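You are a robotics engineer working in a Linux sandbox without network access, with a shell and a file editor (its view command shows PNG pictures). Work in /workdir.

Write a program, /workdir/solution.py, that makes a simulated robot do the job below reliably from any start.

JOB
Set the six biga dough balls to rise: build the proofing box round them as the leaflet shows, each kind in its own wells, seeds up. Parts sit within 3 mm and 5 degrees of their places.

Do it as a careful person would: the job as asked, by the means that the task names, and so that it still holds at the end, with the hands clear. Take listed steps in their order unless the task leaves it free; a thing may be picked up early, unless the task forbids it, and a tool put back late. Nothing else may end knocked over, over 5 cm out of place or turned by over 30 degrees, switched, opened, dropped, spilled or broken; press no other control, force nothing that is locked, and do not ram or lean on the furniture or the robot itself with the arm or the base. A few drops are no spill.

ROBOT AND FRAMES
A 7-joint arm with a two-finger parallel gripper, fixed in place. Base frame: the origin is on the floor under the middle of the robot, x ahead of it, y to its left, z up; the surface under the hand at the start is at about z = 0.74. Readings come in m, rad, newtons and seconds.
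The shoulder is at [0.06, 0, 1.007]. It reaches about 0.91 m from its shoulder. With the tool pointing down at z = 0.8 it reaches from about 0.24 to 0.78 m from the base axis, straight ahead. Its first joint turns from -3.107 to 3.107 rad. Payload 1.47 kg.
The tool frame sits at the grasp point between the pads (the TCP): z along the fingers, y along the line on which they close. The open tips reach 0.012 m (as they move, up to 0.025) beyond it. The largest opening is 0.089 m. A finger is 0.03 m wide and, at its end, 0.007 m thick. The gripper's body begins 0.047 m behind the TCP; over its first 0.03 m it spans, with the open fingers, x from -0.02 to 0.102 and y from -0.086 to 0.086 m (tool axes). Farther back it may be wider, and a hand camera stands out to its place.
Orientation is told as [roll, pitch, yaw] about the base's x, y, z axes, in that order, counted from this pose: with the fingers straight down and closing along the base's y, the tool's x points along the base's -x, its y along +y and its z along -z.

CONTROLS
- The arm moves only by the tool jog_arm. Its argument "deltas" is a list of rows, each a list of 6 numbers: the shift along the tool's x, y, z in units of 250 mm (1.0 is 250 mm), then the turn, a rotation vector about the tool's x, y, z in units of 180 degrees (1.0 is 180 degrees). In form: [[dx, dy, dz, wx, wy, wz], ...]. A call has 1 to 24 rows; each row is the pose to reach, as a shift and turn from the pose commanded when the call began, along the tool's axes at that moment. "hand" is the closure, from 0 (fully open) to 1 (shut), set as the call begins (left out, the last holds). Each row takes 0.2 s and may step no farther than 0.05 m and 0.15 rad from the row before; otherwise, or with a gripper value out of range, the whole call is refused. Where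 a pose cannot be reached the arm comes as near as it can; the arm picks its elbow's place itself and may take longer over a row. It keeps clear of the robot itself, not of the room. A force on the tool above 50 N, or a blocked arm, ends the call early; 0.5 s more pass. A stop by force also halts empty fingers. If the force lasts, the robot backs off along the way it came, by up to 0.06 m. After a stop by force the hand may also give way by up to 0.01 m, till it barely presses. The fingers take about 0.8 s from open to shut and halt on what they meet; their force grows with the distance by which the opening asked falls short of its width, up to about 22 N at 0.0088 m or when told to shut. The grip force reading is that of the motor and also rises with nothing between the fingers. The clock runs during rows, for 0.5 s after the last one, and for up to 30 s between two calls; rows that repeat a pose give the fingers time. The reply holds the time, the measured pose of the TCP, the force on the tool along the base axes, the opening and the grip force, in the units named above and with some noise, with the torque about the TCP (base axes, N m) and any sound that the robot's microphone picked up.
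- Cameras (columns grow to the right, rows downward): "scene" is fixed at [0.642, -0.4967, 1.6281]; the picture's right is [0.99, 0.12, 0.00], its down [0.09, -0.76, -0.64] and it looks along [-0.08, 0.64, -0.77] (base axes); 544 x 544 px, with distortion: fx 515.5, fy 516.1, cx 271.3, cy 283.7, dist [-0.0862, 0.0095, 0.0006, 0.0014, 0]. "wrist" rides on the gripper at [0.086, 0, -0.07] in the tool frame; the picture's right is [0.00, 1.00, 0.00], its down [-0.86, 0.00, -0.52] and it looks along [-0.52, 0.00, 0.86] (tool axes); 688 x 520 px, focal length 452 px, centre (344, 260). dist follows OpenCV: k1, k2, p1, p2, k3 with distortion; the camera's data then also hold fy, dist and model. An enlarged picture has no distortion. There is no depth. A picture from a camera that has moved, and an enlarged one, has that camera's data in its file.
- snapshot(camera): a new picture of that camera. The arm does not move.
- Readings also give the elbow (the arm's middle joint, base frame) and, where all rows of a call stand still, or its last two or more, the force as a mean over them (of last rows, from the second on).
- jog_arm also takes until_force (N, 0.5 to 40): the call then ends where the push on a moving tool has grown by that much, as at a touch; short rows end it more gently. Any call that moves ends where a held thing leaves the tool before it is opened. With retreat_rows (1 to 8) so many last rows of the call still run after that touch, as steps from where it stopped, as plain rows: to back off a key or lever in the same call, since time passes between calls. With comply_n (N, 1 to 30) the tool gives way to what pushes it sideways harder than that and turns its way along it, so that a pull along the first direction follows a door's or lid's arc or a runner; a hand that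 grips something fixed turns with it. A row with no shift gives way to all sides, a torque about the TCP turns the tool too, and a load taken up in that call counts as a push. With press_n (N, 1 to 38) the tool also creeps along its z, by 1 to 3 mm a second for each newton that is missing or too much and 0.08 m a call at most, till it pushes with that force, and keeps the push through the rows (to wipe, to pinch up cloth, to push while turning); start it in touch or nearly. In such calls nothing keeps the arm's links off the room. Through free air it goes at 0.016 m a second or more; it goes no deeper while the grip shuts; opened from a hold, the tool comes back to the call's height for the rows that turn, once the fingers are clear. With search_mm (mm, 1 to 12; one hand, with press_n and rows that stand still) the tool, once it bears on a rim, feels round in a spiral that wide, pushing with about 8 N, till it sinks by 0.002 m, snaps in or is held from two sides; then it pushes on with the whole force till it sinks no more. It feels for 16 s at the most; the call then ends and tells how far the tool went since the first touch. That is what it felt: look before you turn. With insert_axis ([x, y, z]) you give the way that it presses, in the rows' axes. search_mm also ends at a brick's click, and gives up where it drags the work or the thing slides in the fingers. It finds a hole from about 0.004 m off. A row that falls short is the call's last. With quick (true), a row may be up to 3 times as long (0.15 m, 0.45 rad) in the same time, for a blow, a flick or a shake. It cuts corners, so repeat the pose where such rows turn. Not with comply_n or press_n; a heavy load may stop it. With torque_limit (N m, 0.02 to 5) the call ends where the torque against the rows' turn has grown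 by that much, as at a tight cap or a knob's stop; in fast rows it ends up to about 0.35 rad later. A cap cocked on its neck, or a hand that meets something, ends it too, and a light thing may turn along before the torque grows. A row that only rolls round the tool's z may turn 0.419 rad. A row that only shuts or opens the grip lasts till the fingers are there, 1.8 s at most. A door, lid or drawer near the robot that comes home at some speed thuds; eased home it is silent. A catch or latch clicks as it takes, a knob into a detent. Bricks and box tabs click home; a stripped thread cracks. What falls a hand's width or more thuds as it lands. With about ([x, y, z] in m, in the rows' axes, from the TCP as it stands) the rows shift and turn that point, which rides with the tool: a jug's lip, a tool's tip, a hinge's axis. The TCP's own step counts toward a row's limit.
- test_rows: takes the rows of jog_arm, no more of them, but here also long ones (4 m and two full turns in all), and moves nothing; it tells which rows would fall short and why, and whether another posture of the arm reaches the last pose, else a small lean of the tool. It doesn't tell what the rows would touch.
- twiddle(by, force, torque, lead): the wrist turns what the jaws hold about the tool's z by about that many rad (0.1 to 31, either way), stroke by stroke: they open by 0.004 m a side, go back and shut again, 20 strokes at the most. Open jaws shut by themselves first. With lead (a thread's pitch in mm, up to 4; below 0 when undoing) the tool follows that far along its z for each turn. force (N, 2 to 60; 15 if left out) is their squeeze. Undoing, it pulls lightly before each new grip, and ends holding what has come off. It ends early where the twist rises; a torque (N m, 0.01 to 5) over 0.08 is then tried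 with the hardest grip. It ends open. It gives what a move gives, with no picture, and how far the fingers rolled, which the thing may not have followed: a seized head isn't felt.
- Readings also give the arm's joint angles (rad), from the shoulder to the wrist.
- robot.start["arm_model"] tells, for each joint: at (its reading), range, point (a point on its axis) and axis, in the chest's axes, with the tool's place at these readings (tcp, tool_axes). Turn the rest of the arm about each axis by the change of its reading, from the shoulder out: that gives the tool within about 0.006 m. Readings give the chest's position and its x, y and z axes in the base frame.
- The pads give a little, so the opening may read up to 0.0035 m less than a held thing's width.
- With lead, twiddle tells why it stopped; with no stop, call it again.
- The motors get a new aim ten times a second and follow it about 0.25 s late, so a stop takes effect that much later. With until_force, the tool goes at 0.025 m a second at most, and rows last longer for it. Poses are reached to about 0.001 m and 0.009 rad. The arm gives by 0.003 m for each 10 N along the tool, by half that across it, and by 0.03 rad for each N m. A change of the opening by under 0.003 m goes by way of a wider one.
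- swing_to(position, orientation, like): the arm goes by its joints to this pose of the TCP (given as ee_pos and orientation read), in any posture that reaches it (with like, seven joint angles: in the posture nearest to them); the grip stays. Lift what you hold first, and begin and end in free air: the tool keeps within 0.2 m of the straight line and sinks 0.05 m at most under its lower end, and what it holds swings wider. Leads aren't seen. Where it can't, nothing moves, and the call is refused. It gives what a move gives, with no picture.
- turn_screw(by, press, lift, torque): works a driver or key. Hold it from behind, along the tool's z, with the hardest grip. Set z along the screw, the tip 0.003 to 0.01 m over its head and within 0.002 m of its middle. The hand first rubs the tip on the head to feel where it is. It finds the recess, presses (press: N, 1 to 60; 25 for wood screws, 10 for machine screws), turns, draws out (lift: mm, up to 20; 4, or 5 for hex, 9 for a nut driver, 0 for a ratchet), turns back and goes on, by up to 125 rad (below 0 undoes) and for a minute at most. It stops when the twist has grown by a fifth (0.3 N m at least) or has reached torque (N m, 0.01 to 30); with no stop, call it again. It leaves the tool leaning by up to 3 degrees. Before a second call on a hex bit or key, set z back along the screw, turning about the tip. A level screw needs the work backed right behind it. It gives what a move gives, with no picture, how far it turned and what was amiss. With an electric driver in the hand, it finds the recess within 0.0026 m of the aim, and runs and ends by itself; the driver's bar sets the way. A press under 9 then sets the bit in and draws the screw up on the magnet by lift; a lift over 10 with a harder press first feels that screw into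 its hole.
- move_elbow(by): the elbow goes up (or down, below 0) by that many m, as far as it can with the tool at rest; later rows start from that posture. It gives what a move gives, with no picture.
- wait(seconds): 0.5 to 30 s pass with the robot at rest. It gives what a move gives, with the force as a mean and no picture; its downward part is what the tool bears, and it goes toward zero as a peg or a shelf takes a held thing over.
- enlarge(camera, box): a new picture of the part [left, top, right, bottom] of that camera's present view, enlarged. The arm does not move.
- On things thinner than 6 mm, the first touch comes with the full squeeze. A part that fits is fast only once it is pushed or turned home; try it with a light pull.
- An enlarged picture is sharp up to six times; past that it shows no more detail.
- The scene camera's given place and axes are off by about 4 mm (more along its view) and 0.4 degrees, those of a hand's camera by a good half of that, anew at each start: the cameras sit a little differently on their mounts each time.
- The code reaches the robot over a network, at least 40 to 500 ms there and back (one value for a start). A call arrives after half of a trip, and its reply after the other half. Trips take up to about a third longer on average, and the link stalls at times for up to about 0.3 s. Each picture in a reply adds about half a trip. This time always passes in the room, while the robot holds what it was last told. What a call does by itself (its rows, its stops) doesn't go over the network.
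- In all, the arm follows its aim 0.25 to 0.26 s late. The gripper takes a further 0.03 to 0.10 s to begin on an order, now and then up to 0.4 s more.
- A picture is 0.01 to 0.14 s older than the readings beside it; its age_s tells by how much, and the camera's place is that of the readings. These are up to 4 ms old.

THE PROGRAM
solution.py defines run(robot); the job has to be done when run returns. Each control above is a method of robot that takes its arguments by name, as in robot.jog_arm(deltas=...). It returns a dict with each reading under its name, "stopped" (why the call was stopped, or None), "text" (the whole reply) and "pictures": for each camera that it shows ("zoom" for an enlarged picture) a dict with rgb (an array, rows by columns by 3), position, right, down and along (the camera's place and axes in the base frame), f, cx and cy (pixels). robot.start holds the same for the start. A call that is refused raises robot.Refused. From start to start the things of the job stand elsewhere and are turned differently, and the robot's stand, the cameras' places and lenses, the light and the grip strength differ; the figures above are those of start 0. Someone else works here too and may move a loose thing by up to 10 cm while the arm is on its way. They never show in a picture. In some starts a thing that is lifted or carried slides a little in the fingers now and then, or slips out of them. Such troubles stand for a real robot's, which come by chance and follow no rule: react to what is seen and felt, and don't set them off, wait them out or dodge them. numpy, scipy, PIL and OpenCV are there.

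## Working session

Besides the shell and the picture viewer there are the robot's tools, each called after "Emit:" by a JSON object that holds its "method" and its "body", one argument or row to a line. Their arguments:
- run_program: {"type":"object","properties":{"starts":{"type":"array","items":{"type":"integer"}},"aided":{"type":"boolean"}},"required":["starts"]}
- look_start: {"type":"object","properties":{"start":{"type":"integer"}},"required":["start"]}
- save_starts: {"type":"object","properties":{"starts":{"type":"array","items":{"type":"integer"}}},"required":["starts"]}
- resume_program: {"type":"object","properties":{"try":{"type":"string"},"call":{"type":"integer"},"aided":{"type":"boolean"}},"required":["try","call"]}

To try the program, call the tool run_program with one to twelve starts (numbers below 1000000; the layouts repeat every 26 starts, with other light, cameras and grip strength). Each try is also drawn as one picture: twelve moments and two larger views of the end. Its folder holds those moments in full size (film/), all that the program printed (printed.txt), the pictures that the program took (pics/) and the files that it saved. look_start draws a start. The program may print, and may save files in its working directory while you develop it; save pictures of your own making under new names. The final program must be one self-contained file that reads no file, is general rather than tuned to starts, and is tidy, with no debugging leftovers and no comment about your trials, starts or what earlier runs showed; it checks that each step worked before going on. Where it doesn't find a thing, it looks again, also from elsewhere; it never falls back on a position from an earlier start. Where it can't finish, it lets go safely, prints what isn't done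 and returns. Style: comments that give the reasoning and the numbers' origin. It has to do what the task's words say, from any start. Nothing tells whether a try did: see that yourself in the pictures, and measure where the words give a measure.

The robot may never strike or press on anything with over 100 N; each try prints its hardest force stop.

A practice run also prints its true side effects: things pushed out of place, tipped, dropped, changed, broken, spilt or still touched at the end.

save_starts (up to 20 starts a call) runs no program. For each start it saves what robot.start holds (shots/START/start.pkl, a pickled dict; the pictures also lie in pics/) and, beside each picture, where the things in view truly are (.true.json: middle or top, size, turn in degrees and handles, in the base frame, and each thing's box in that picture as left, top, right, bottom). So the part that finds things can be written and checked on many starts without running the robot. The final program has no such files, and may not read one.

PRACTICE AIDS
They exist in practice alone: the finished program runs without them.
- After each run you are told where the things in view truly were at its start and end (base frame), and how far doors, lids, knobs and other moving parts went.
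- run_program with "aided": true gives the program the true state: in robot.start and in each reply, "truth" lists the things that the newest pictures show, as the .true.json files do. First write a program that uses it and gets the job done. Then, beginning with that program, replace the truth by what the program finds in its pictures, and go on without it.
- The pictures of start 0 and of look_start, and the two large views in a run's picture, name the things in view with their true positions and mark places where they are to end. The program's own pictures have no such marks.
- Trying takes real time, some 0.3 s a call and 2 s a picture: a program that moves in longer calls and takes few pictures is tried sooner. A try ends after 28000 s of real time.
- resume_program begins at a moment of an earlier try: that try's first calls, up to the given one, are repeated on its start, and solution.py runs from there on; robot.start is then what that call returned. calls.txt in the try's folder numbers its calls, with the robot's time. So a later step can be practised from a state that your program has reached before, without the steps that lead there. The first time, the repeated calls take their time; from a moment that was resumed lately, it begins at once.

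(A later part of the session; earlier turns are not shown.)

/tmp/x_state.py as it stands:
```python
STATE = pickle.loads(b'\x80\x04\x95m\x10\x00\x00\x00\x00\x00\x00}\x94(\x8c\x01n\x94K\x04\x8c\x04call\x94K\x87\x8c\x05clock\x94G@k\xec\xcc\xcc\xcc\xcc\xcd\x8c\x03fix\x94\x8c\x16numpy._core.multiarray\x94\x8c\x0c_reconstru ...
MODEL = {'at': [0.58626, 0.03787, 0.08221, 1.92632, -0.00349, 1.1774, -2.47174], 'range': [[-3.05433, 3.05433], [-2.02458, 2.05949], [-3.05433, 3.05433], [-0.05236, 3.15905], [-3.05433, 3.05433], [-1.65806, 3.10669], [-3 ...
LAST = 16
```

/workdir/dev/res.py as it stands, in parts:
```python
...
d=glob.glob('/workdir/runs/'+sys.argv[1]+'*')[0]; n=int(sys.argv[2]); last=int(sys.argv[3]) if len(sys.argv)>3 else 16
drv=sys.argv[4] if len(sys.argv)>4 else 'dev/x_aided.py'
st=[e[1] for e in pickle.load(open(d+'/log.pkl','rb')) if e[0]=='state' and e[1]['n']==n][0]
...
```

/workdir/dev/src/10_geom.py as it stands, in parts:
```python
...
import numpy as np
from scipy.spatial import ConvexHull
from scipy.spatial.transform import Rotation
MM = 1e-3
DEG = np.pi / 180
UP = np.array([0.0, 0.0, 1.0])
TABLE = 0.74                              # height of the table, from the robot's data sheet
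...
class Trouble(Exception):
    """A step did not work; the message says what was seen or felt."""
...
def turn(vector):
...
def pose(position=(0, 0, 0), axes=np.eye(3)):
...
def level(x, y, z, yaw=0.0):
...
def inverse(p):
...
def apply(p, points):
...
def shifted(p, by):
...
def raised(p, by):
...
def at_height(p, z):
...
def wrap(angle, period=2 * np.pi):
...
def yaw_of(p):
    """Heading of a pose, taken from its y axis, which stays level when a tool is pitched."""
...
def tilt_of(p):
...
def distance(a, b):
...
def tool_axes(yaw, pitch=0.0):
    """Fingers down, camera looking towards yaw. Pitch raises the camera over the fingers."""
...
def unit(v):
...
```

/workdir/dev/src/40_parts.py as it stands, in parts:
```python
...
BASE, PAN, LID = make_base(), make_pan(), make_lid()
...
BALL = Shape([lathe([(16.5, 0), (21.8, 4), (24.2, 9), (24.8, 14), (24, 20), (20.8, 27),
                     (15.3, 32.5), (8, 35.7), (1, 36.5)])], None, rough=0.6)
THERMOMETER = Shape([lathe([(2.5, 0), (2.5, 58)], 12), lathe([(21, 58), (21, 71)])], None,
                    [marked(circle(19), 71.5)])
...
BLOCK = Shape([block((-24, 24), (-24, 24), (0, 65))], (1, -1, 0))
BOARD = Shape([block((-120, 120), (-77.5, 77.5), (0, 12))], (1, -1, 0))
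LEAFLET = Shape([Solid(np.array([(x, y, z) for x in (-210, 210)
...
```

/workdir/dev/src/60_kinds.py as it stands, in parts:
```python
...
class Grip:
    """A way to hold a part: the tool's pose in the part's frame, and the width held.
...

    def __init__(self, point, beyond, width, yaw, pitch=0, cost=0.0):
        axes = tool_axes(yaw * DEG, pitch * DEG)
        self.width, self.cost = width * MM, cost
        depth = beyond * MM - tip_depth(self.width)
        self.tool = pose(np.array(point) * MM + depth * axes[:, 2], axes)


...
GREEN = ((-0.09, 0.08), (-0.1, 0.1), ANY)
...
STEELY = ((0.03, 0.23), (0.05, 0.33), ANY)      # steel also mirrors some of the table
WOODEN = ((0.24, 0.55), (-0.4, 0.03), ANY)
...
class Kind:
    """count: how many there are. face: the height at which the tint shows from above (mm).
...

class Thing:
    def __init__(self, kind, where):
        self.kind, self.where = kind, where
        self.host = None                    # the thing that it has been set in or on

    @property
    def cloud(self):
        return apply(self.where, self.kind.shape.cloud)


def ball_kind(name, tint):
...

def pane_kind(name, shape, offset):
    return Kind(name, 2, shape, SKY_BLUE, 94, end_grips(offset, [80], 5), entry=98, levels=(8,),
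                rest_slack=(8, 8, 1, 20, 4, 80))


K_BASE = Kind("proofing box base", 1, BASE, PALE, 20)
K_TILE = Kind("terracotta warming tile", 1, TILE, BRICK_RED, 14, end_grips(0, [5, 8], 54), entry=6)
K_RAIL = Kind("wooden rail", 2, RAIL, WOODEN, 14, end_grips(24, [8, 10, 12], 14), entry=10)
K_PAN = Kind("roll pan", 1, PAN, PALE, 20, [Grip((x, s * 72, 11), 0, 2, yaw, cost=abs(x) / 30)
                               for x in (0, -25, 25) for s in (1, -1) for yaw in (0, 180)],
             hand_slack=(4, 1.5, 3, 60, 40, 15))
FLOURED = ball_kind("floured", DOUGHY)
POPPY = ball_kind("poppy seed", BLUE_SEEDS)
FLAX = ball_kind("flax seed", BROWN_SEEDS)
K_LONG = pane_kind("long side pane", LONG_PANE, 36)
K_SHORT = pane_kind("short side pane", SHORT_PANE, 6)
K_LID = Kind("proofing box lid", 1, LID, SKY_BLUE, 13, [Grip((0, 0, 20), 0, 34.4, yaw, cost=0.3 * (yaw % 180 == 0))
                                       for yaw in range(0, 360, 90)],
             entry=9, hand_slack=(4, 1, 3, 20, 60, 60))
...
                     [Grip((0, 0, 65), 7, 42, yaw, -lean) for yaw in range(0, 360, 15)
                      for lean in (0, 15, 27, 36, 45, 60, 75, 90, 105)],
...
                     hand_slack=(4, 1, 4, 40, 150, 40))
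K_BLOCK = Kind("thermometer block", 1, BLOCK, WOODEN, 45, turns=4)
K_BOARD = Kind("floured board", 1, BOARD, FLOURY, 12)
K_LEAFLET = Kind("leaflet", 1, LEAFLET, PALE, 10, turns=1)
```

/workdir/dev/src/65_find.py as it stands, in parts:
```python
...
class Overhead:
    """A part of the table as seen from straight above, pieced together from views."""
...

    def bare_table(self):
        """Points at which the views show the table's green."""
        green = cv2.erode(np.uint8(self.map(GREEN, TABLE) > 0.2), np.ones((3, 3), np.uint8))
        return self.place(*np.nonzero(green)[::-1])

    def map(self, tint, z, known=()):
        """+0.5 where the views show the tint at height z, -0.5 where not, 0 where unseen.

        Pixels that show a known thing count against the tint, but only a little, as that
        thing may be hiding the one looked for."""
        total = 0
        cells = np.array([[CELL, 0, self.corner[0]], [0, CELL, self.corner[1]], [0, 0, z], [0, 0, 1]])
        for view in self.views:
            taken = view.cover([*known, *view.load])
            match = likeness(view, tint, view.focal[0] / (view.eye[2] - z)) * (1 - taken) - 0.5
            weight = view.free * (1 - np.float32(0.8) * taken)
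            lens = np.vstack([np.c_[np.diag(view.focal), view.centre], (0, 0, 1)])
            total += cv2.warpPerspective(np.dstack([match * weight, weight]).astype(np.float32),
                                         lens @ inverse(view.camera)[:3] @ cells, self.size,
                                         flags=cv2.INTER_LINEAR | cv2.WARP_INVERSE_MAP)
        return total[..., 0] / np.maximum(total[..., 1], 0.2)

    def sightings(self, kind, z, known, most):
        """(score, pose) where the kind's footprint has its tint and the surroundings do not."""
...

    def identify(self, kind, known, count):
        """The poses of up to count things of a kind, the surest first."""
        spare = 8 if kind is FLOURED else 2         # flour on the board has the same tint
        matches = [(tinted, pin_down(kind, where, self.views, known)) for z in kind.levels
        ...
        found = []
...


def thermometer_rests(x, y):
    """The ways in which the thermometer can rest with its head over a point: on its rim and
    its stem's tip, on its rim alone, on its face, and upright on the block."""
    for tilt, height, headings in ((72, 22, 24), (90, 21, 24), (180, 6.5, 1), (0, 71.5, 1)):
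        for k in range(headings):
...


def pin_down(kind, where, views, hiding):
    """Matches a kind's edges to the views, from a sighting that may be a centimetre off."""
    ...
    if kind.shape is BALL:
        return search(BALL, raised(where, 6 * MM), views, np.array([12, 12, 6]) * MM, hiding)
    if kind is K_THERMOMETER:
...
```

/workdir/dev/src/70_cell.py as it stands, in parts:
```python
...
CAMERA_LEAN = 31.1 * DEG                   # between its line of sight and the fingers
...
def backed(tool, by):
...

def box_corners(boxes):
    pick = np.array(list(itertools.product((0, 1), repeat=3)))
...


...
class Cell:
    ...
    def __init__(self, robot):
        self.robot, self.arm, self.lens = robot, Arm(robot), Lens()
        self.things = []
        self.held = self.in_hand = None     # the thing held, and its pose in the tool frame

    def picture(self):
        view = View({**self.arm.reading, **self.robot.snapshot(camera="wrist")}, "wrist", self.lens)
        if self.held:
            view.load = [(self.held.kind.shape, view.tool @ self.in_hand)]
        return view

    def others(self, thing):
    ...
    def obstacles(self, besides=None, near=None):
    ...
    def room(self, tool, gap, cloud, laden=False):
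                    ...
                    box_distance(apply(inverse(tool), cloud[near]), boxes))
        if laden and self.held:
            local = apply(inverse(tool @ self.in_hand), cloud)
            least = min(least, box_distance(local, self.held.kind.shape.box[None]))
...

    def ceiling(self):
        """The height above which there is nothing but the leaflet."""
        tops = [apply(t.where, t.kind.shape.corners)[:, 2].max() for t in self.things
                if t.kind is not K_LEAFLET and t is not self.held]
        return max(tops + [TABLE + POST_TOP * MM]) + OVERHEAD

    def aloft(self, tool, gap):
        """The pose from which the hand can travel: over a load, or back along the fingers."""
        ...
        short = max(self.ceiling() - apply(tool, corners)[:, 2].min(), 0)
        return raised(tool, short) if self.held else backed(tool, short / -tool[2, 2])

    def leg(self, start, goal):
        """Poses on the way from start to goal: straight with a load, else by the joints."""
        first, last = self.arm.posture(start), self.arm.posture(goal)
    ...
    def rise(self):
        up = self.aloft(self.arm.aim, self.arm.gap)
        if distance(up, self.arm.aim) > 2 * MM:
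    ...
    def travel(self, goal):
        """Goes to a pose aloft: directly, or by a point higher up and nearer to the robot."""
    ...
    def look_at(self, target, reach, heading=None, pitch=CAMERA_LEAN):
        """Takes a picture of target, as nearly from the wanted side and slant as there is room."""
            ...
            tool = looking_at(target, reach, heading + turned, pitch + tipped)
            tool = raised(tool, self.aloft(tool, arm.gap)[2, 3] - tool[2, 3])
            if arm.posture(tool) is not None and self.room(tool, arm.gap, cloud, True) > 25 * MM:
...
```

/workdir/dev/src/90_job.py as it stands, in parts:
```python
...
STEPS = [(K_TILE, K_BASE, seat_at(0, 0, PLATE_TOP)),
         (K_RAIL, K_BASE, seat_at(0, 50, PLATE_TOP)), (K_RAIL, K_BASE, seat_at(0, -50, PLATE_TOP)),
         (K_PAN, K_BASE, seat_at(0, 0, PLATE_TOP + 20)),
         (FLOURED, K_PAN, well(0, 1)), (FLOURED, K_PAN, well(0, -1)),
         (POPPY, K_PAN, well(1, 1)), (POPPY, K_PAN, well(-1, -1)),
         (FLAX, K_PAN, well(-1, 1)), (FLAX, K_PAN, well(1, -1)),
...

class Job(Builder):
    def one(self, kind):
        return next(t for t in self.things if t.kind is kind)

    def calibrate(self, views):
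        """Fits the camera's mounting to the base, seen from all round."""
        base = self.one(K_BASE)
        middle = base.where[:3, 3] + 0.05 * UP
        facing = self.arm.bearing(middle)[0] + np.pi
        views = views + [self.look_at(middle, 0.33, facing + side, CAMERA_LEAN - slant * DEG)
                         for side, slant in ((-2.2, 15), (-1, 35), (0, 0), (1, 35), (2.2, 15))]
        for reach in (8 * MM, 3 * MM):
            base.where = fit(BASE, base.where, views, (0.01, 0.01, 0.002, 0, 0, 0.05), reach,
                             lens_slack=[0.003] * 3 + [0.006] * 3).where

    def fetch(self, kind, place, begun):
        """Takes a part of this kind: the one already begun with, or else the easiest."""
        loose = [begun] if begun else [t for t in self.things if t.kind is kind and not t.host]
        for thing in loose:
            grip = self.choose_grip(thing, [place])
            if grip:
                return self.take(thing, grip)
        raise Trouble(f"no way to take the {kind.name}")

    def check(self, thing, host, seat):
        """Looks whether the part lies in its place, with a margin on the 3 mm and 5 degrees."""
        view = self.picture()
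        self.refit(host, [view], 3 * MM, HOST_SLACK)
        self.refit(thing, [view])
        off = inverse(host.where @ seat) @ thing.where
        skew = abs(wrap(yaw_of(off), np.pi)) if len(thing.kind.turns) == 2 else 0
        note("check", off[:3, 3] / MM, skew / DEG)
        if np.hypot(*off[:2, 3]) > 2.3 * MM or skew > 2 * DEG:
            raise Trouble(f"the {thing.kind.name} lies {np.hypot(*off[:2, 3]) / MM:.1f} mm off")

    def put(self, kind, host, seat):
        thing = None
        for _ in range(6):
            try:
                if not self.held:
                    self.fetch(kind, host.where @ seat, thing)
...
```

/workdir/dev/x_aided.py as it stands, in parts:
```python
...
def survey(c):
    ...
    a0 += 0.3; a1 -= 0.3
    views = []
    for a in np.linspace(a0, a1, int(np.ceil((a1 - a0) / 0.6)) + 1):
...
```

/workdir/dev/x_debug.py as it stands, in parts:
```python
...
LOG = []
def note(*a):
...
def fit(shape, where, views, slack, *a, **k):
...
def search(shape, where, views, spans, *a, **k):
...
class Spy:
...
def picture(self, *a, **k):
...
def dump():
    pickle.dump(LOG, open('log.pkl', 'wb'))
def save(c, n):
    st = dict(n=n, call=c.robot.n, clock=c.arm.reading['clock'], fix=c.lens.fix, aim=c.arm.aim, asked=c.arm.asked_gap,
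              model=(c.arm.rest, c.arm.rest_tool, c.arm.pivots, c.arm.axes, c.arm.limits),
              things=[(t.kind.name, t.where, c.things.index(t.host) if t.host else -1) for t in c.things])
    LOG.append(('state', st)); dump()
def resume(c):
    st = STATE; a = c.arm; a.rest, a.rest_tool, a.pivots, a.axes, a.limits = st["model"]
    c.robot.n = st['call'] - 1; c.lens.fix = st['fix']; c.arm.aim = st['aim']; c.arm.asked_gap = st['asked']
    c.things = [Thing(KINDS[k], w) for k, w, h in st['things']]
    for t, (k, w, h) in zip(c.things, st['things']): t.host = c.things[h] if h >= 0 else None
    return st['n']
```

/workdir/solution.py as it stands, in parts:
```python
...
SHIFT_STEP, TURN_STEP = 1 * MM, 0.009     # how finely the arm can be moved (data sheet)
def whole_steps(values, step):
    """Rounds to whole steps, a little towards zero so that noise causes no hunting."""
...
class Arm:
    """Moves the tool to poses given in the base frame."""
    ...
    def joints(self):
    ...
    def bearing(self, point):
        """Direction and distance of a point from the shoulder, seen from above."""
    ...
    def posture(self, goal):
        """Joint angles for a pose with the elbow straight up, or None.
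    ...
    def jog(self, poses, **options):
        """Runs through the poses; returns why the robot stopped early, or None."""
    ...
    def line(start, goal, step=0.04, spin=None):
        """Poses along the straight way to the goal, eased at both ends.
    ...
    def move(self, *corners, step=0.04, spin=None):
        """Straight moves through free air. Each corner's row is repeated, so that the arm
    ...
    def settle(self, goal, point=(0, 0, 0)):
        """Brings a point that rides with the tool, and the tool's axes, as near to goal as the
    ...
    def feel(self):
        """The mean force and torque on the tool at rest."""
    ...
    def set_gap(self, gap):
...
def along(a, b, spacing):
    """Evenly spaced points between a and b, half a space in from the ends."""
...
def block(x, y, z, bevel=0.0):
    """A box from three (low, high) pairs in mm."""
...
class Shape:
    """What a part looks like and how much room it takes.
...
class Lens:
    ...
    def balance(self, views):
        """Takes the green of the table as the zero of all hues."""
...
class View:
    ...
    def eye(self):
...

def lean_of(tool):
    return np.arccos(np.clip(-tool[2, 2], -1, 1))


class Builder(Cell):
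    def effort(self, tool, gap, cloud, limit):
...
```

```bash
cd /workdir && python3 - <<'E'
p='/workdir/dev/src/40_parts.py'; s=open(p).read()
s=s.replace('BOARD = Shape(','RACK = Shape([block((-58, 58), (-76, 76), (0, 32))], (1, 0, -1), rough=1.5)\nBOARD = Shape(')
open(p,'w').write(s)

p='/workdir/dev/src/60_kinds.py'; s=open(p).read()
s=s.replace('''    def __init__(self, point, beyond, width, yaw, pitch=0, cost=0.0):
        axes = tool_axes(yaw * DEG, pitch * DEG)
''','''    def __init__(self, point, beyond, width, yaw, pitch=0, roll=0, cost=0.0):
        axes = tool_axes(yaw * DEG, pitch * DEG) @ turn((roll * DEG, 0, 0))
''')
a=s.index('class Thing:'); b=s.index('    @property\n    def cloud')
s=s[:a]+'''class Thing:
    def __init__(self, kind):
        self.kind, self.where = kind, np.eye(4)
        self.lost = True                    # where is not to be trusted
        self.host = self.seat = None        # the thing that it has been set in, and its place there

    def rides_on(self, other):
        return self.host is not None and (self.host is other or self.host.rides_on(other))

'''+s[b:]
a=s.index('K_THERMOMETER = Kind'); b=s.index('K_BLOCK =')
s=s[:a]+'''K_THERMOMETER = Kind("dial thermometer", 1, THERMOMETER, STEELY, 20, thermometer_grips(),
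                     turns=24, entry=58, levels=(0, 55), rest_slack=(8, 8, 4, 150, 150, 150),
                     hand_slack=(4, 1, 4, 40, 150, 40))
K_RACK = Kind("pane stand", 1, RACK, WOODEN, 28)
'''+s[b:]
s=s.replace('''def pane_kind(''','''def thermometer_grips():
    """The head is held by its rim, leaning so that the camera sees the stem from the side.

    If it lies on its face, only the pads' lower corners reach down to the rim. Held by its
    faces it cannot go into the lid, but it can be fetched from far out."""
    grips = []
    for yaw in range(0, 360, 15):
        grips += [Grip((0, 0, 64.5), 7, 42, yaw, -lean)
                  for lean in (0, 15, 27, 36, 45, 60, 72, 90, 105, 120)]
        grips += [Grip((0, 0, 49.5), 11.5, 42, yaw, -lean, cost=1) for lean in (122, 128)]
        grips += [Grip((0, 0, 64.5), -5, 13, yaw, roll=roll, cost=1) for roll in (90, -90)]
    return grips


def pane_kind(''')
s=s.rstrip('\n')+'''

# The order in which things are looked for: those found first rule out look-alikes.
KINDS = (K_BASE, K_PAN, K_LID, K_TILE, K_LEAFLET, K_LONG, K_SHORT, K_RAIL, K_RACK,
         POPPY, FLAX, FLOURED, K_BOARD, K_BLOCK, K_THERMOMETER)


'''
open(p,'w').write(s)

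p='/workdir/dev/src/65_find.py'; s=open(p).read()
a=s.index('    def bare_table'); b=s.index('    def map(')
s=s[:a]+'''    def bare_table(self):
        """Points at which the views show the table's green; stray green elsewhere is left out."""
        green = cv2.erode(np.uint8(self.map(GREEN, TABLE) > 0.2), np.ones((3, 3), np.uint8))
        _, patch = cv2.connectedComponents(cv2.dilate(green, np.ones((21, 21), np.uint8)))
        if not green.any():
            raise Trouble("the table is not seen")
        return self.place(*np.nonzero(green & (patch == np.bincount(patch[green > 0]).argmax()))[::-1])

'''+s[b:]
a=s.index('    def identify'); b=s.index('def thermometer_rests')
s=s[:a]+'''    def identify(self, kind, known, count, riders=()):
        """The poses of up to count things of a kind, the surest first. known lists the (shape,
        pose) of other things, riders those of what sits in this one, in its own frame."""
        carrier = {BALL: BOARD, THERMOMETER: BLOCK}.get(kind.shape)
        masks = [part for part in known if part[0] is not carrier]
        spare = 10 if kind is FLOURED else 2        # flour on the board has the same tint
        matches = []
        for z in kind.levels:
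            for tinted, where in self.sightings(kind, z, masks, count + spare):
                hiding = known + [(shape, where @ seat) for shape, seat in riders]
                matches.append((tinted, pin_down(kind, where, self.views, hiding)))
        found = []
        for tinted, match in sorted(matches, key=lambda m: -m[0] - 2 * m[1].support):
            note("   cand", kind.name, tinted, match.support, match.where[:3, 3] / MM)
            if (match.support > (0.53 if kind.shape is BALL else 0.45)
                    and all(distance(match.where, w) > 0.03 for w in found)):
                found.append(match.where)
        return found[:count]


'''+s[b:]
s=s.replace('''def thermometer_rests(x, y):''','''def thermometer_rests(x, y, ways=4):''').replace('(0, 71.5, 1)):','(0, 71.5, 1))[:ways]:')
s=s.rstrip('\n')+'\n\n\n'
open(p,'w').write(s)

p='/workdir/dev/src/70_cell.py'; s=open(p).read()
s=s.replace("        self.things = []\n","        self.things = [Thing(kind) for kind in KINDS for _ in range(kind.count)]\n")
s=s.replace('''        return raised(tool, short) if self.held else backed(tool, short / -tool[2, 2])
''','''        aside = np.zeros(2) if self.held else tool[:2, 2] / tool[2, 2]
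        return shifted(tool, short * np.r_[aside / max(np.linalg.norm(aside) / 0.7, 1), 1])

    def goes_straight(self, start, goal):
        """Large parts are carried level and in a line; the joints' own way is surer otherwise."""
        return self.held is not None and max(lean_of(start), lean_of(goal)) < 15 * DEG
''')
s=s.replace('"""Poses on the way from start to goal: straight with a load, else by the joints."""','"""Poses on the way from start to goal."""').replace('''        if self.held:
            for s, p in zip(shares, poses):''','''        if self.goes_straight(start, goal):
            for s, p in zip(shares, poses):''').replace('''                    if self.held:
                        self.arm.move(p, spin''','''                    if self.goes_straight(self.arm.aim, p):
                        self.arm.move(p, spin''')
s=s.replace('''def box_corners(''','''def lean_of(tool):
    return np.arccos(np.clip(-tool[2, 2], -1, 1))


def box_corners(''')
open(p,'w').write(s)
E
cat > dev/src/75_watch.py <<'E'
# --------------------------------------------------------------------------------------
# Keeping track of where things are
# --------------------------------------------------------------------------------------

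WORKSPACE = np.array([(-0.5, -1.1), (1.2, 1.1)])    # a little more than the arm can reach


class Missing(Trouble):
    def __init__(self, thing):
        super().__init__(f"the {thing.kind.name} is not where it was")
        thing.lost = True


def upright_frame(p):
    """The same pose of a round thing, spun about its own axis so that its y is level."""
    axis = p[:3, 2]
    return pose(p[:3, 3], turn(UP * np.arctan2(axis[1], axis[0])) @ turn((0, tilt_of(p), 0)))


class Watcher(Cell):
    def one(self, kind):
        return next(t for t in self.things if t.kind is kind)

    def in_the_way(self, thing):
        return [(t.kind.shape, t.where) for t in self.others(thing) if not t.lost]

    def relocate(self, thing, where):
        """Notes a thing's new pose; what sits in it has come along."""
        for other in self.things:
            if other.rides_on(thing):
                other.where = where @ inverse(thing.where) @ other.where
        thing.where = upright_frame(where) if thing.kind is K_THERMOMETER else where

    def match(self, thing, views, reach, slack=None):
        """Measures a thing near its known pose; None if it is not there."""
        if slack is None:
            # What sits in its seat has a known height.
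            slack = thing.kind.rest_slack * (1, 1, not thing.host, 1, 1, 1)
        if thing.kind.shape is BALL:
            found = search(BALL, thing.where, views, slack[:3], self.in_the_way(thing))
            return found.where if found.firm > 0.5 else None
        found = fit(thing.kind.shape, thing.where, views, slack, reach, self.in_the_way(thing),
                    level(*thing.where[:3, 3], yaw_of(thing.where)))
        return found.where if found.support > 0.35 and found.firm > 0.2 else None

    def refit(self, thing, views, reach=6 * MM, slack=None):
        where = self.match(thing, views, reach, slack)
        if where is None:
            raise Missing(thing)
        self.relocate(thing, where)

    def survey(self, offset):
        """Pictures from straight above, along two arcs round the robot as far as the table goes.

        Walls may stand at its edges, so the hand stays well inside the part already seen."""
        arm, views = self.arm, []
        foot = arm.pivots[0] * (1, 1, 0)
        first = arm.bearing(self.robot.start["ee_pos"])[0] + offset
        spots = [foot + turn(UP * (first + 0.38 * k)) @ (radius, 0, TABLE)
                 for k in sorted(range(-7, 8), key=abs) for radius in (0.42, 0.66)]
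        open_spots = [0]
        while open_spots:
            spot = spots.pop(open_spots[0])
            try:
                views.append(self.look_at(spot, 0.54, arm.bearing(spot)[0] + np.pi))
            except Trouble:
                if not views:
                    raise
            self.lens.balance(views)
            self.table = Overhead(views, WORKSPACE).bare_table()
            sides = ConvexHull(self.table).equations
            open_spots = sorted((k for k, s in enumerate(spots) if (sides @ (*s[:2], 1)).max() < -0.1),
                                key=lambda k: np.linalg.norm(spots[k] - spot))
        return views

    def seek(self, views, outline):
        """Looks for the lost things in the views, within an outline on the table."""
        overhead = Overhead(views, outline)
        for kind in KINDS:
            lost = [t for t in self.things if t.kind is kind and t.lost]
            if not lost:
                continue
            riders = [t for t in self.things if t.rides_on(lost[0])]
            known = [(t.kind.shape, t.where) for t in self.others(None)
                     if not t.lost and t not in riders]
            seats = [(t.kind.shape, inverse(lost[0].where) @ t.where) for t in riders]
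            for thing, where in zip(lost, overhead.identify(kind, known, len(lost), seats)):
                # Of the turns that look alike, the one nearest to how it stood.
                where = min((where @ turned for turned in kind.turns),
                            key=lambda p: abs(wrap(yaw_of(p) - yaw_of(thing.where))))
                self.relocate(thing, where)
                thing.lost, thing.host, thing.seat = False, None, None
                note("FOUND", kind.name, where[:3, 3] / MM, yaw_of(where) / DEG, tilt_of(where) / DEG)

    def lacking(self):
        return [t for t in self.things if t.lost and (t.kind.grips or t.kind is K_BASE)]

    def take_stock(self):
        """Looks over the whole table and finds anew whatever stands loose on it."""
        views, before = [], {t: t.lost for t in self.things}
        for thing in self.others(None):
            thing.lost = thing.lost or not thing.host
        for offset in (0, 0.19):
            views += self.survey(offset)
            self.seek(views, self.table)
            if not self.lacking():
                break
        return views

    def look_round(self, point):
        """Looks for lost things near a point. Another worker moves a thing by 0.1 m at most."""
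        near = self.table[np.hypot(*(self.table - point[:2]).T) < 0.25]
        facing, views = self.arm.bearing(point)[0] + np.pi, []
        for side, slant in ((0, 0), (1.3, 20), (-1.3, 20), (np.pi, 10)):
            views.append(self.look_at(point, 0.42, facing + side, CAMERA_LEAN - slant * DEG))
            if len(views) > 1:
                self.seek(views, np.vstack([near, point[:2]]))
                if not self.lacking():
                    return
        self.take_stock()

    def calibrate(self, views):
        """Fits the camera's mounting to the base, seen from all round."""
        base = self.one(K_BASE)
        middle = base.where[:3, 3] + 0.05 * UP
        facing = self.arm.bearing(middle)[0] + np.pi
        close = [self.look_at(middle, 0.33, facing + side, CAMERA_LEAN - slant * DEG)
                 for side, slant in ((-2.2, 15), (-1, 35), (0, 0), (1, 35), (2.2, 15))]
        for view in close:
            self.refit(base, [view], 8 * MM)
        for reach in (8 * MM, 3 * MM):
            base.where = fit(BASE, base.where, views + close, (0.01, 0.01, 0.002, 0, 0, 0.05),
                             reach, lens_slack=[0.003] * 3 + [0.006] * 3).where
        for thing in self.others(base):
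            if not thing.lost and thing.kind.grips and thing.kind is not K_THERMOMETER:
                found = pin_down(thing.kind, thing.where, views + close, self.in_the_way(thing))
                thing.where = found.where if found.support > 0.45 else thing.where


E
python3 - <<'E'
p='/workdir/dev/src/65_find.py'; s=open(p).read()
s=s.replace("search(BALL, raised(where, 6 * MM), views, np.array([12, 12, 6]) * MM, hiding)","search(BALL, at_height(where, TABLE + 6 * MM), views, (0.014, 0.014, 0.006), hiding)")
open(p,'w').write(s)
p='/workdir/dev/src/75_watch.py'; s=open(p).read()
s=s.replace("views, before = [], {t: t.lost for t in self.things}","views = []")
open(p,'w').write(s)
E
cat > dev/src/80_skills.py <<'E'
# --------------------------------------------------------------------------------------
# Choosing grips
# --------------------------------------------------------------------------------------

APPROACH_PLAY = 10 * MM     # the fingers come down this much wider than the part
RELEASE_PLAY = 4 * MM       # and leave this much wider, as there is little room in the box
LAST_STRETCH = 0.04         # so far they come and go along their own direction


class Planner(Watcher):
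    def effort(self, tool, gap, cloud, limit):
        """How awkward it is to bring the hand to this pose; inf where it is over limit."""
        lean = lean_of(tool)
        least = 4 * MM / max(limit - 3 * lean ** 2, 1e-6)       # the room that limit asks for
        least = max(least, 1.0 * MM)
        if lean > 60 * DEG or least > 12 * MM:
            return np.inf
        room = min(self.room(tool, gap, cloud), 12 * MM)
        if room < least or self.arm.posture(tool) is None:
            return np.inf
        near = backed(tool, LAST_STRETCH)
        top = raised(self.aloft(near, gap, False), 0.02)
        for p in [backed(tool, LAST_STRETCH / 2), near, *Arm.line(near, top)]:
            room = min(room, self.room(p, gap, cloud))
            if room < least:
                return np.inf
        if any(self.arm.posture(p) is None for p in (top, at_height(tool, top[2, 3] + 0.03))):
            return np.inf
        return 4 * MM / room + 3 * lean ** 2

    def best_place(self, thing, in_hand, width, places, limit=99):
        """Of the places, with all the turns that leave the part the same, the easiest."""
        best, chosen = limit, None
        for place in places:
            cloud = self.obstacles(thing, place)
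            for turned in thing.kind.turns:
                tool = place @ turned @ inverse(in_hand)
                cost = self.effort(tool, width + RELEASE_PLAY, cloud, best - 0.01)
                if cost < best:
                    best, chosen = cost, place @ turned
        return best, chosen

    def choose_grip(self, thing, where, places):
        """The grip that is easiest both for taking a thing at where and for setting it down
        at one of the places, or None."""
        cloud, placing, best, chosen = self.obstacles(thing, where), {}, 99, None
        for grip in sorted(thing.kind.grips, key=lambda g: lean_of(where @ g.tool)):
            # Grips that differ only by a turn that leaves the part the same set it down alike.
            alike = min(tuple((t @ grip.tool).round(4).flat) for t in thing.kind.turns)
            limit = best - grip.cost - placing.get(alike, 0.33) - 0.01
            cost = self.effort(where @ grip.tool, grip.width + APPROACH_PLAY, cloud, limit)
            if cost < limit:
                if alike not in placing:
                    placing[alike] = self.best_place(thing, inverse(grip.tool), grip.width,
                                                     places, best)[0]
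                if grip.cost + cost + placing[alike] < best:
                    best, chosen = grip.cost + cost + placing[alike], grip
        return chosen

    def resting_places(self, thing, goal):
        """Places on the bare table, in easy reach, from which a thing can be taken to goal."""
        spots = self.table[::7]
        spots = spots[np.abs(np.hypot(*(spots - self.arm.pivots[0, :2]).T) - 0.48) < 0.1]
        sides = ConvexHull(self.table).equations
        room = np.minimum(KDTree(self.obstacles(thing)[:, :2]).query(spots)[0],
                          -(spots @ sides[:, :2].T + sides[:, 2]).max(1))
        x, y = spots[room.argmax()]
        if room.max() < thing.kind.shape.radius + 0.02:
            return []
        if thing.kind is K_THERMOMETER:
            places = list(thermometer_rests(x, y, ways=2))[::2]
        else:
            places = [level(x, y, TABLE, yaw * DEG) for yaw in range(0, 180, 30)]
        return [place for place in places if self.choose_grip(thing, place, [goal])]


# --------------------------------------------------------------------------------------
# Taking and setting down
# --------------------------------------------------------------------------------------

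HOST_SLACK = (2 * MM, 2 * MM, 0, 0, 0, 0.008)


class Bump(Trouble):
    """The hand touched something where all should be free."""


class Builder(Planner):
    def creep(self, goal, step=0.02):
        """A straight move near other things. A light touch ends it, and the hand goes back."""
        start = self.arm.aim
        stop = self.arm.jog(Arm.line(start, goal, step) + [goal], until_force=4)
        if stop and distance(self.arm.tool, goal) > 2.5 * MM:
            self.arm.move(start, step=0.02)
            raise Bump(f"the hand was stopped on its way ({stop})")

    def take(self, thing, grip):
        arm, gap = self.arm, grip.width + APPROACH_PLAY
        self.rise()
        if abs(arm.asked_gap - gap) > 1 * MM:
            arm.set_gap(gap)
        self.travel(self.aloft(backed(thing.where @ grip.tool, LAST_STRETCH + 0.02), gap, False))
        views = [self.picture()]
        self.refit(thing, views)
        self.creep(backed(thing.where @ grip.tool, LAST_STRETCH))
        views.append(self.picture())
        self.refit(thing, views, 3 * MM)
        self.creep(thing.where @ grip.tool, 5 * MM)
        self.shut_on(thing, grip)
        self.held, self.grip, self.in_hand = thing, grip, inverse(arm.tool) @ thing.where
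        self.taken_from, thing.host, thing.seat = thing.where, None, None
        arm.move(raised(arm.aim, 0.03), step=0.012)

    def shut_on(self, thing, grip):
        """Hard parts get the full grip. Dough gets about half: the force grows with the
        opening asked falling short of the width, by 2.5 N a millimetre."""
        arm, soft = self.arm, thing.kind.shape is BALL
        arm.set_gap(grip.width - (6 if soft else 20) * MM)
        if soft and arm.gap < grip.width - 2 * MM:
            arm.set_gap(arm.gap - 5.5 * MM)
        if not self.holds() or not -(12 if soft else 4.5) * MM < arm.gap - grip.width < 3 * MM:
            note("shut to", arm.gap / MM)
            self.open_and_leave(max(grip.width, arm.gap) + APPROACH_PLAY)
            raise Missing(thing)

    def holds(self):
        return self.arm.gap > self.arm.asked_gap + 1.2 * MM

    def open_and_leave(self, gap):
        self.arm.set_gap(gap)
        self.held = None
        self.arm.move(backed(self.arm.aim, LAST_STRETCH), step=0.015)
        self.rise()

    def see_load(self, reach):
        """Takes a picture and measures in it how the part sits in the fingers."""
        view, kind = self.picture(), self.held.kind
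        view.load, guess = [], view.tool @ self.in_hand
        if kind.shape is BALL:
            found = search(BALL, guess, [view], kind.hand_slack[:3], axes=view.tool[:3, :3])
        else:
            found = fit(kind.shape, guess, [view], kind.hand_slack, reach, frame=view.tool)
        if not self.holds() or found.support < 0.3:
            raise Trouble(f"the {kind.name} is not seen in the hand")
        self.in_hand, view.load = inverse(view.tool) @ found.where, [(kind.shape, found.where)]
        return view

    def height_over(self, place):
        return (self.arm.tool @ self.in_hand)[2, 3] - place[2, 3]

    def sink(self, depth, step):
        """Goes straight down until the load touches; returns whether it did."""
        count = max(int(np.ceil(depth / step)), 1)
        stop = self.arm.jog([raised(self.arm.aim, -depth * (k + 1) / count) for k in range(count)],
                            until_force=3)
        if not self.holds():
            raise Trouble(f"the {self.held.kind.name} slipped out")
        return bool(stop)

    def enter(self, place, entry):
        """Lowers the load from just over the seat's rim to just under it, if it will go."""
        arm, free = self.arm, self.arm.feel()
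        rim = raised(arm.aim, entry - self.height_over(place))
        for sweep in range(3):
            touched = self.sink(arm.aim[2, 3] - rim[2, 3] + 3 * MM, 1 * MM)
            push = arm.feel() - free
            note("entry", touched, push, push[3:] @ place[:3, 1], (self.height_over(place) - entry) / MM)
            if not touched and push[2] < 1.5 and abs(push[3:] @ place[:3, 1]) < 0.1:
                return True
            if sweep < 2:
                # Caught on the rim: lean on it lightly and sweep across the slot.
                size = (1 + 0.5 * sweep) * MM
                arm.jog([shifted(rim, place[:3, :3] @ (x * size, y * size, -1.5 * MM))
                         for x in (0, 1, -1) for y in (0, 1, 2, 1, 0, -1, -2, -1)][1:]
                        + [raised(rim, -1.5 * MM)])
        return False

    def bed(self, place, unsure):
        """Lowers the load until it rests, slowly over the last stretch; returns how far it
        then is above its place."""
        fast = self.height_over(place) - unsure
        if not (fast > 5 * MM and self.sink(fast, 5 * MM)):
            self.sink(self.height_over(place) + 3 * MM, 1 * MM)
        note("left", self.height_over(place) / MM)
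        return self.height_over(place)

    def centre(self, place):
        """The arm wanders by a millimetre or so as it sinks. Where no seat guides the load,
        it is lifted a little and set down again if that has happened."""
        for _ in range(2):
            miss = (place - self.arm.tool @ self.in_hand)[:3, 3] * (1, 1, 0)
            note("centre", miss / MM)
            if np.linalg.norm(miss) < 1.2 * MM:
                return
            up = raised(self.arm.aim, 2 * MM)
            self.arm.move(up, shifted(up, whole_steps(miss, SHIFT_STEP)))
            self.sink(4 * MM, 1 * MM)

    def let_go(self, place):
        self.relocate(self.held, place)
        self.open_and_leave(self.grip.width + RELEASE_PLAY)

    def easiest(self, places):
        place = self.best_place(self.held, self.in_hand, self.grip.width, places)[1]
        if place is None:
            raise Trouble(f"the {self.held.kind.name} cannot be set down as it is held")
        return place

    def lay_down(self, places):
        """Puts the load down on the table, at one of the places."""
        place = self.easiest(places)
        self.travel(self.aloft(place @ inverse(self.in_hand), self.arm.gap, True))
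        self.see_load(6 * MM)
        self.creep(raised(place, 0.02) @ inverse(self.in_hand))
        self.bed(place, 12 * MM)
        self.let_go(place)

    def set_down(self, host, seat):
        """Sets the load in a seat of host. Load and host are measured in the same pictures,
        so the arm's own errors, a millimetre or so, drop out."""
        arm, thing, kind = self.arm, self.held, self.held.kind
        place = self.easiest([host.where @ seat])
        turned = inverse(host.where) @ place
        # A ball that lay askew hangs lower than it seems to.
        unsure = (11 if kind.shape is BALL else 5) * MM
        over = raised(turned, kind.entry + unsure)
        # The camera looks back under the hand, so from beyond the seat it sees more of host.
        above = self.aloft(place @ inverse(self.in_hand), arm.gap, True)
        self.travel(shifted(above, 0.05 * unit(above[:3, 0] * (1, 1, 0))))
        from_above = self.see_load(6 * MM)
        self.refit(host, [from_above], 5 * MM, HOST_SLACK)
        for _ in range(3):
            tool = host.where @ over @ inverse(self.in_hand)
            arm.move(at_height(tool, arm.aim[2, 3]))
            self.creep(tool)
            close = self.picture() if kind.shape is BALL else self.see_load(3 * MM)
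            self.refit(host, [from_above, close], 3 * MM, HOST_SLACK)
            arm.settle(host.where @ over @ inverse(self.in_hand), self.in_hand[:3, 3])
            start, place = arm.aim, host.where @ turned
            if kind.entry == 0 or self.enter(place, kind.entry):
                if self.bed(place, unsure) < unsure - 2 * MM:
                    if kind.entry == 0:
                        self.centre(place)
                    thing.host, thing.seat = host, seat
                    return self.let_go(place)
            arm.move(start, step=0.02)
        raise Trouble(f"the {kind.name} does not go in")


E
python3 - <<'E'
p='/workdir/dev/src/70_cell.py'; s=open(p).read()
s=s.replace('def aloft(self, tool, gap):','def aloft(self, tool, gap, laden):').replace('''        if self.held:
            corners = np.vstack([corners, apply''','''        if laden and self.held:
            corners = np.vstack([corners, apply''').replace('aside = np.zeros(2) if self.held else','aside = np.zeros(2) if laden and self.held else')
s=s.replace('self.aloft(self.arm.aim, self.arm.gap)','self.aloft(self.arm.aim, self.arm.gap, True)').replace('self.aloft(tool, arm.gap)','self.aloft(tool, arm.gap, True)')
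s=s.replace('''        tops = [apply(t.where, t.kind.shape.corners)[:, 2].max() for t in self.things
                if t.kind is not K_LEAFLET and t is not self.held]''','''        tops = [(t.kind.shape.corners @ t.where[2, :3]).max() + t.where[2, 3] for t in self.things
                if t.kind is not K_LEAFLET and t is not self.held]''')
s=s.replace("        self.held = self.in_hand = None     # the thing held, and its pose in the tool frame\n","        self.held = self.in_hand = None     # the thing held, and its pose in the tool frame\n        self.table = None                   # points at which the table has been seen bare\n")
open(p,'w').write(s)
p='/workdir/dev/src/10_geom.py'; s=open(p).read()
s=s.replace('import ConvexHull','import ConvexHull, KDTree'); open(p,'w').write(s)
p='/workdir/dev/src/90_job.py'; s=open(p).read()
a=s.index('class Job(')
s=s[:a]+'''class Job(Builder):
    def fetch(self, kind, host, seat):
        """Takes a part of this kind, in a grip in which it can be set in its seat. Where
        there is none, the part is first laid down in a handier way."""
        goal = host.where @ seat
        loose = [t for t in self.things if t.kind is kind and not t.lost]
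        loose = [t for t in loose if t.seat is seat] or [t for t in loose if not t.host]
        # One that lies in the box has been dropped there, and goes first.
        loose.sort(key=lambda t: distance(t.where, goal))
        for thing in loose:
            grip = self.choose_grip(thing, thing.where, [goal])
            if grip:
                return self.take(thing, grip)
        for thing in loose:
            places = self.resting_places(thing, goal)
            grip = self.choose_grip(thing, thing.where, places)
            if grip:
                self.take(thing, grip)
                self.lay_down(places)
                raise Missing(thing)
        raise Bump(f"there is no way to take the {kind.name}")

    def check(self, thing):
        """Looks whether the part lies in its place, with a margin on the 3 mm and 5 degrees."""
        view = self.picture()
        self.refit(thing.host, [view], 3 * MM, HOST_SLACK)
        self.refit(thing, [view])
        off = inverse(thing.host.where @ thing.seat) @ thing.where
        skew = abs(wrap(yaw_of(off), np.pi)) if len(thing.kind.turns) == 2 else 0
        note("check", off[:3, 3] / MM, skew / DEG, tilt_of(off) / DEG)
        if np.hypot(*off[:2, 3]) > 2.3 * MM or skew > 2 * DEG:
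            raise Trouble(f"the {thing.kind.name} lies {np.hypot(*off[:2, 3]) / MM:.1f} mm off")

    def recover(self, trouble):
        print(f"Trying again: {trouble}.")
        note("TROUBLE", trouble)
        if self.held and not self.holds():
            thing, self.held = self.held, None
            thing.where, thing.lost = at_height(self.arm.tool @ self.in_hand, TABLE), True
        if self.lacking():
            self.look_round(self.lacking()[0].where[:3, 3])
        elif isinstance(trouble, Bump):
            self.take_stock()

    def put(self, kind, host, seat):
        for _ in range(6):
            try:
                if not self.held:
                    self.fetch(kind, host, seat)
                thing = self.held
                self.set_down(host, seat)
                return self.check(thing)
            except Trouble as trouble:
                self.recover(trouble)
        raise Trouble(f"the {kind.name} is not in its place")


'''
open(p,'w').write(s)
p='/workdir/dev/x_debug.py'; s=open(p).read()
a=s.index('def save(c, n)')
s=s[:a]+'''def save(c, n):
    si = lambda t: [k for k, s in enumerate(STEPS) if s[2] is t.seat]
    st = dict(n=n, call=c.robot.n, clock=c.arm.reading['clock'], fix=c.lens.fix, cast=c.lens.cast, aim=c.arm.aim, asked=c.arm.asked_gap, table=c.table[::5].astype(np.float16), ee=c.robot.start['ee_pos'],
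              model=(c.arm.rest, c.arm.rest_tool, c.arm.pivots, c.arm.axes, c.arm.limits),
              things=[(t.kind.name, t.where, c.things.index(t.host) if t.host else -1, si(t), t.lost) for t in c.things])
    LOG.append(('state', st)); dump()
def restore(c, st):
    a = c.arm; a.rest, a.rest_tool, a.pivots, a.axes, a.limits = st["model"]
    c.lens.fix, c.lens.cast, c.table = st['fix'], st['cast'], st['table'].astype(float); c.arm.aim = st['aim']; c.arm.asked_gap = st['asked']
    for t, (k, w, h, si, lost) in zip(c.things, st['things']):
        t.where, t.host, t.seat, t.lost = w, c.things[h] if h >= 0 else None, STEPS[si[0]][2] if si else None, lost
def resume(c):
    restore(c, STATE); c.robot.n = STATE['call'] - 1; c.robot.start = {**c.robot.start, 'ee_pos': STATE['ee']}
    return STATE['n']
'''
open(p,'w').write(s)
E
cat > dev/x_run.py <<'E'
def run(robot):
    robot = Spy(robot)
    try: job(robot)
    except Exception: print(traceback.format_exc()[-700:])
    dump()
def job(robot):
    c = Job(robot); first = 0
    if robot.start['clock'] > 1:
        first = resume(c)
    else:
        views = c.take_stock(); LOG.append(('nsurvey', len(views)))
        c.calibrate(views)
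        print('lost', [t.kind.name for t in c.things if t.lost])
    LOG.append(('lens', c.lens.fix))
    for n, (k, hk, seat) in list(enumerate(STEPS))[first:LAST]:
        if n in SKIP: continue
        note('=====', n, k.name, 'after call', robot.n); save(c, n)
        c.put(k, c.one(hk), seat)
    save(c, LAST)
LAST = 16; SKIP = range(10)
E
sed -i "s#dev/x_aided.py#dev/x_run.py#" dev/res.py
python3 dev/build.py dev/x_debug.py dev/x_run.py && python3 -c "import solution" && python3 -m pyflakes solution.py 2>/dev/null | head
```

```text
(no output)
```

Emit:
{"method": "run_program", "body": {
  "starts": [34,51]
}}

```text
start 34: the program ran to its end; ended at 108 s after 42 calls; force stops 0; side effects: none; picture: runs/019_start34/film.png
truly, at the start (base frame, m): proofing box base middle [0.462, 0.264, 0.799], turned -45.0 degrees; terracotta warming tile middle [0.34, 0.181, 0.748], turned -53.0 degrees; roll pan middle [0.723, 0.177, 0.752], turned -43.0 degrees; wooden rail middle [0.546, 0.367, 0.75], turned -42.0 degrees; wooden rail middle [0.58, 0.437, 0.75], turned -59.0 degrees; floured dough ball middle [0.453, 0.079, 0.758], turned -45.0 degrees; floured dough ball middle [0.529, 0.054, 0.77], turned -124.0 degrees; poppy seed dough ball middle [0.583, -0.124, 0.763], turned 62.0 degrees; poppy seed dough ball middle [0.678, -0.176, 0.758], turned 47.0 degrees; flax seed dough ball middle [0.766, -0.125, 0.758], turned 89.0 degrees; flax seed dough ball middle [0.474, -0.022, 0.763], turned 144.0 degrees; short side pane middle [0.348, 0.586, 0.797], turned -44.0 degrees; long side pane middle [0.376, 0.615, 0.797], turned -44.0 degrees; long side pane middle [0.404, 0.643, 0.797], turned -44.0 degrees; proofing box lid middle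 [0.165, 0.453, 0.759], turned -47.0 degrees; dial thermometer middle [0.863, 0.054, 0.753], turned -178.0 degrees
truly, at the end (base frame, m): proofing box base middle [0.462, 0.264, 0.799], turned -45.0 degrees; terracotta warming tile middle [0.34, 0.181, 0.748], turned -53.0 degrees; roll pan middle [0.723, 0.177, 0.752], turned -43.0 degrees; wooden rail middle [0.546, 0.367, 0.75], turned -42.0 degrees; wooden rail middle [0.58, 0.437, 0.75], turned -59.0 degrees; floured dough ball middle [0.453, 0.079, 0.758], turned -45.0 degrees; floured dough ball middle [0.529, 0.054, 0.77], turned -124.0 degrees; poppy seed dough ball middle [0.583, -0.124, 0.763], turned 62.0 degrees; poppy seed dough ball middle [0.678, -0.176, 0.758], turned 47.0 degrees; flax seed dough ball middle [0.766, -0.125, 0.758], turned 89.0 degrees; flax seed dough ball middle [0.474, -0.022, 0.763], turned 144.0 degrees; short side pane middle [0.321, 0.557, 0.797], turned -44.0 degrees; short side pane middle [0.348, 0.586, 0.797], turned -44.0 degrees; long side pane middle [0.376, 0.615, 0.797], turned -44.0 degrees; long side pane middle [0.404, 0.643, 0.797], turned -44.0 degrees; proofing box lid middle [0.165, 0.453, 0.759], turned -47.0 degrees
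Traceback (most recent call last):
  File "solution.py", line 1685, in run
    try: job(robot)
         ~~~^^^^^^^
  File "solution.py", line 1694, in job
    c.calibrate(views)
    ~~~~~~~~~~~^^^^^^^
  File "solution.py", line 1270, in calibrate
    self.refit(base, [view], 8 * MM)
    ~~~~~~~~~~^^^^^^^^^^^^^^^^^^^^^^
  File "solution.py", line 1189, in refit
    raise Missing(thing)
<run_path>.Missing: the proofing box base is not where it was

start 51: the program ran to its end; ended at 354 s after 122 calls; force stops 0; side effects: none; picture: runs/019_start51/film.png
truly, at the start (base frame, m): proofing box base middle [0.305, 0.42, 0.799], turned -47.0 degrees; terracotta warming tile middle [0.197, 0.315, 0.748], turned -54.0 degrees; roll pan middle [0.579, 0.305, 0.752], turned 138.0 degrees; wooden rail middle [0.408, 0.615, 0.75], turned -41.0 degrees; floured dough ball middle [0.308, 0.197, 0.763], turned 56.0 degrees; floured dough ball middle [0.682, 0.037, 0.758], turned -144.0 degrees; poppy seed dough ball middle [0.383, 0.136, 0.77], turned 62.0 degrees; poppy seed dough ball middle [0.735, 0.194, 0.758], turned -49.0 degrees; flax seed dough ball middle [0.466, 0.165, 0.77], turned 92.0 degrees; flax seed dough ball middle [0.61, -0.004, 0.758], turned -73.0 degrees; short side pane middle [0.129, 0.67, 0.797], turned -43.0 degrees; short side pane middle [0.156, 0.7, 0.797], turned -43.0 degrees; long side pane middle [0.183, 0.729, 0.797], turned -43.0 degrees; long side pane middle [0.21, 0.759, 0.797], turned -43.0 degrees; proofing box lid middle [0.034, 0.574, 0.759], turned -45.0 degrees; dial thermometer middle [0.535, -0.034, 0.753], turned 115.0 degrees
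truly, at the end (base frame, m): proofing box base middle [0.305, 0.42, 0.799], turned -47.0 degrees; terracotta warming tile middle [0.197, 0.315, 0.748], turned -54.0 degrees; roll pan middle [0.579, 0.305, 0.752], turned 138.0 degrees; wooden rail middle [0.415, 0.523, 0.75], turned -45.0 degrees; wooden rail middle [0.408, 0.615, 0.75], turned -41.0 degrees; floured dough ball middle [0.308, 0.197, 0.763], turned 56.0 degrees; floured dough ball middle [0.682, 0.037, 0.758], turned -144.0 degrees; poppy seed dough ball middle [0.383, 0.136, 0.77], turned 62.0 degrees; poppy seed dough ball middle [0.735, 0.194, 0.758], turned -49.0 degrees; flax seed dough ball middle [0.466, 0.165, 0.77], turned 92.0 degrees; flax seed dough ball middle [0.61, -0.004, 0.758], turned -73.0 degrees; short side pane middle [0.129, 0.67, 0.797], turned -43.0 degrees; short side pane middle [0.156, 0.7, 0.797], turned -43.0 degrees; long side pane middle [0.183, 0.729, 0.797], turned -43.0 degrees; long side pane middle [0.21, 0.759, 0.797], turned -43.0 degrees; proofing box lid middle [0.034, 0.574, 0.759], turned -45.0 degrees
lost []
Trying again: there is no way to take the long side pane.
Trying again: there is no way to take the long side pane.
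Trying again: there is no way to take the long side pane.
Trying again: there is no way to take the long side pane.
Trying again: there is no way to take the long side pane.
Trying again: there is no way to take the long side pane.
Traceback (most recent call last):
  File "solution.py", line 1685, in run
    try: job(robot)
         ~~~^^^^^^^
  File "solution.py", line 1700, in job
    c.put(k, c.one(hk), seat)
    ~~~~~^^^^^^^^^^^^^^^^^^^^
  File "solution.py", line 1611, in put
    raise Trouble(f"the {kind.name} is not in its place")
<run_path>.Trouble: the long side pane is not in its place
```

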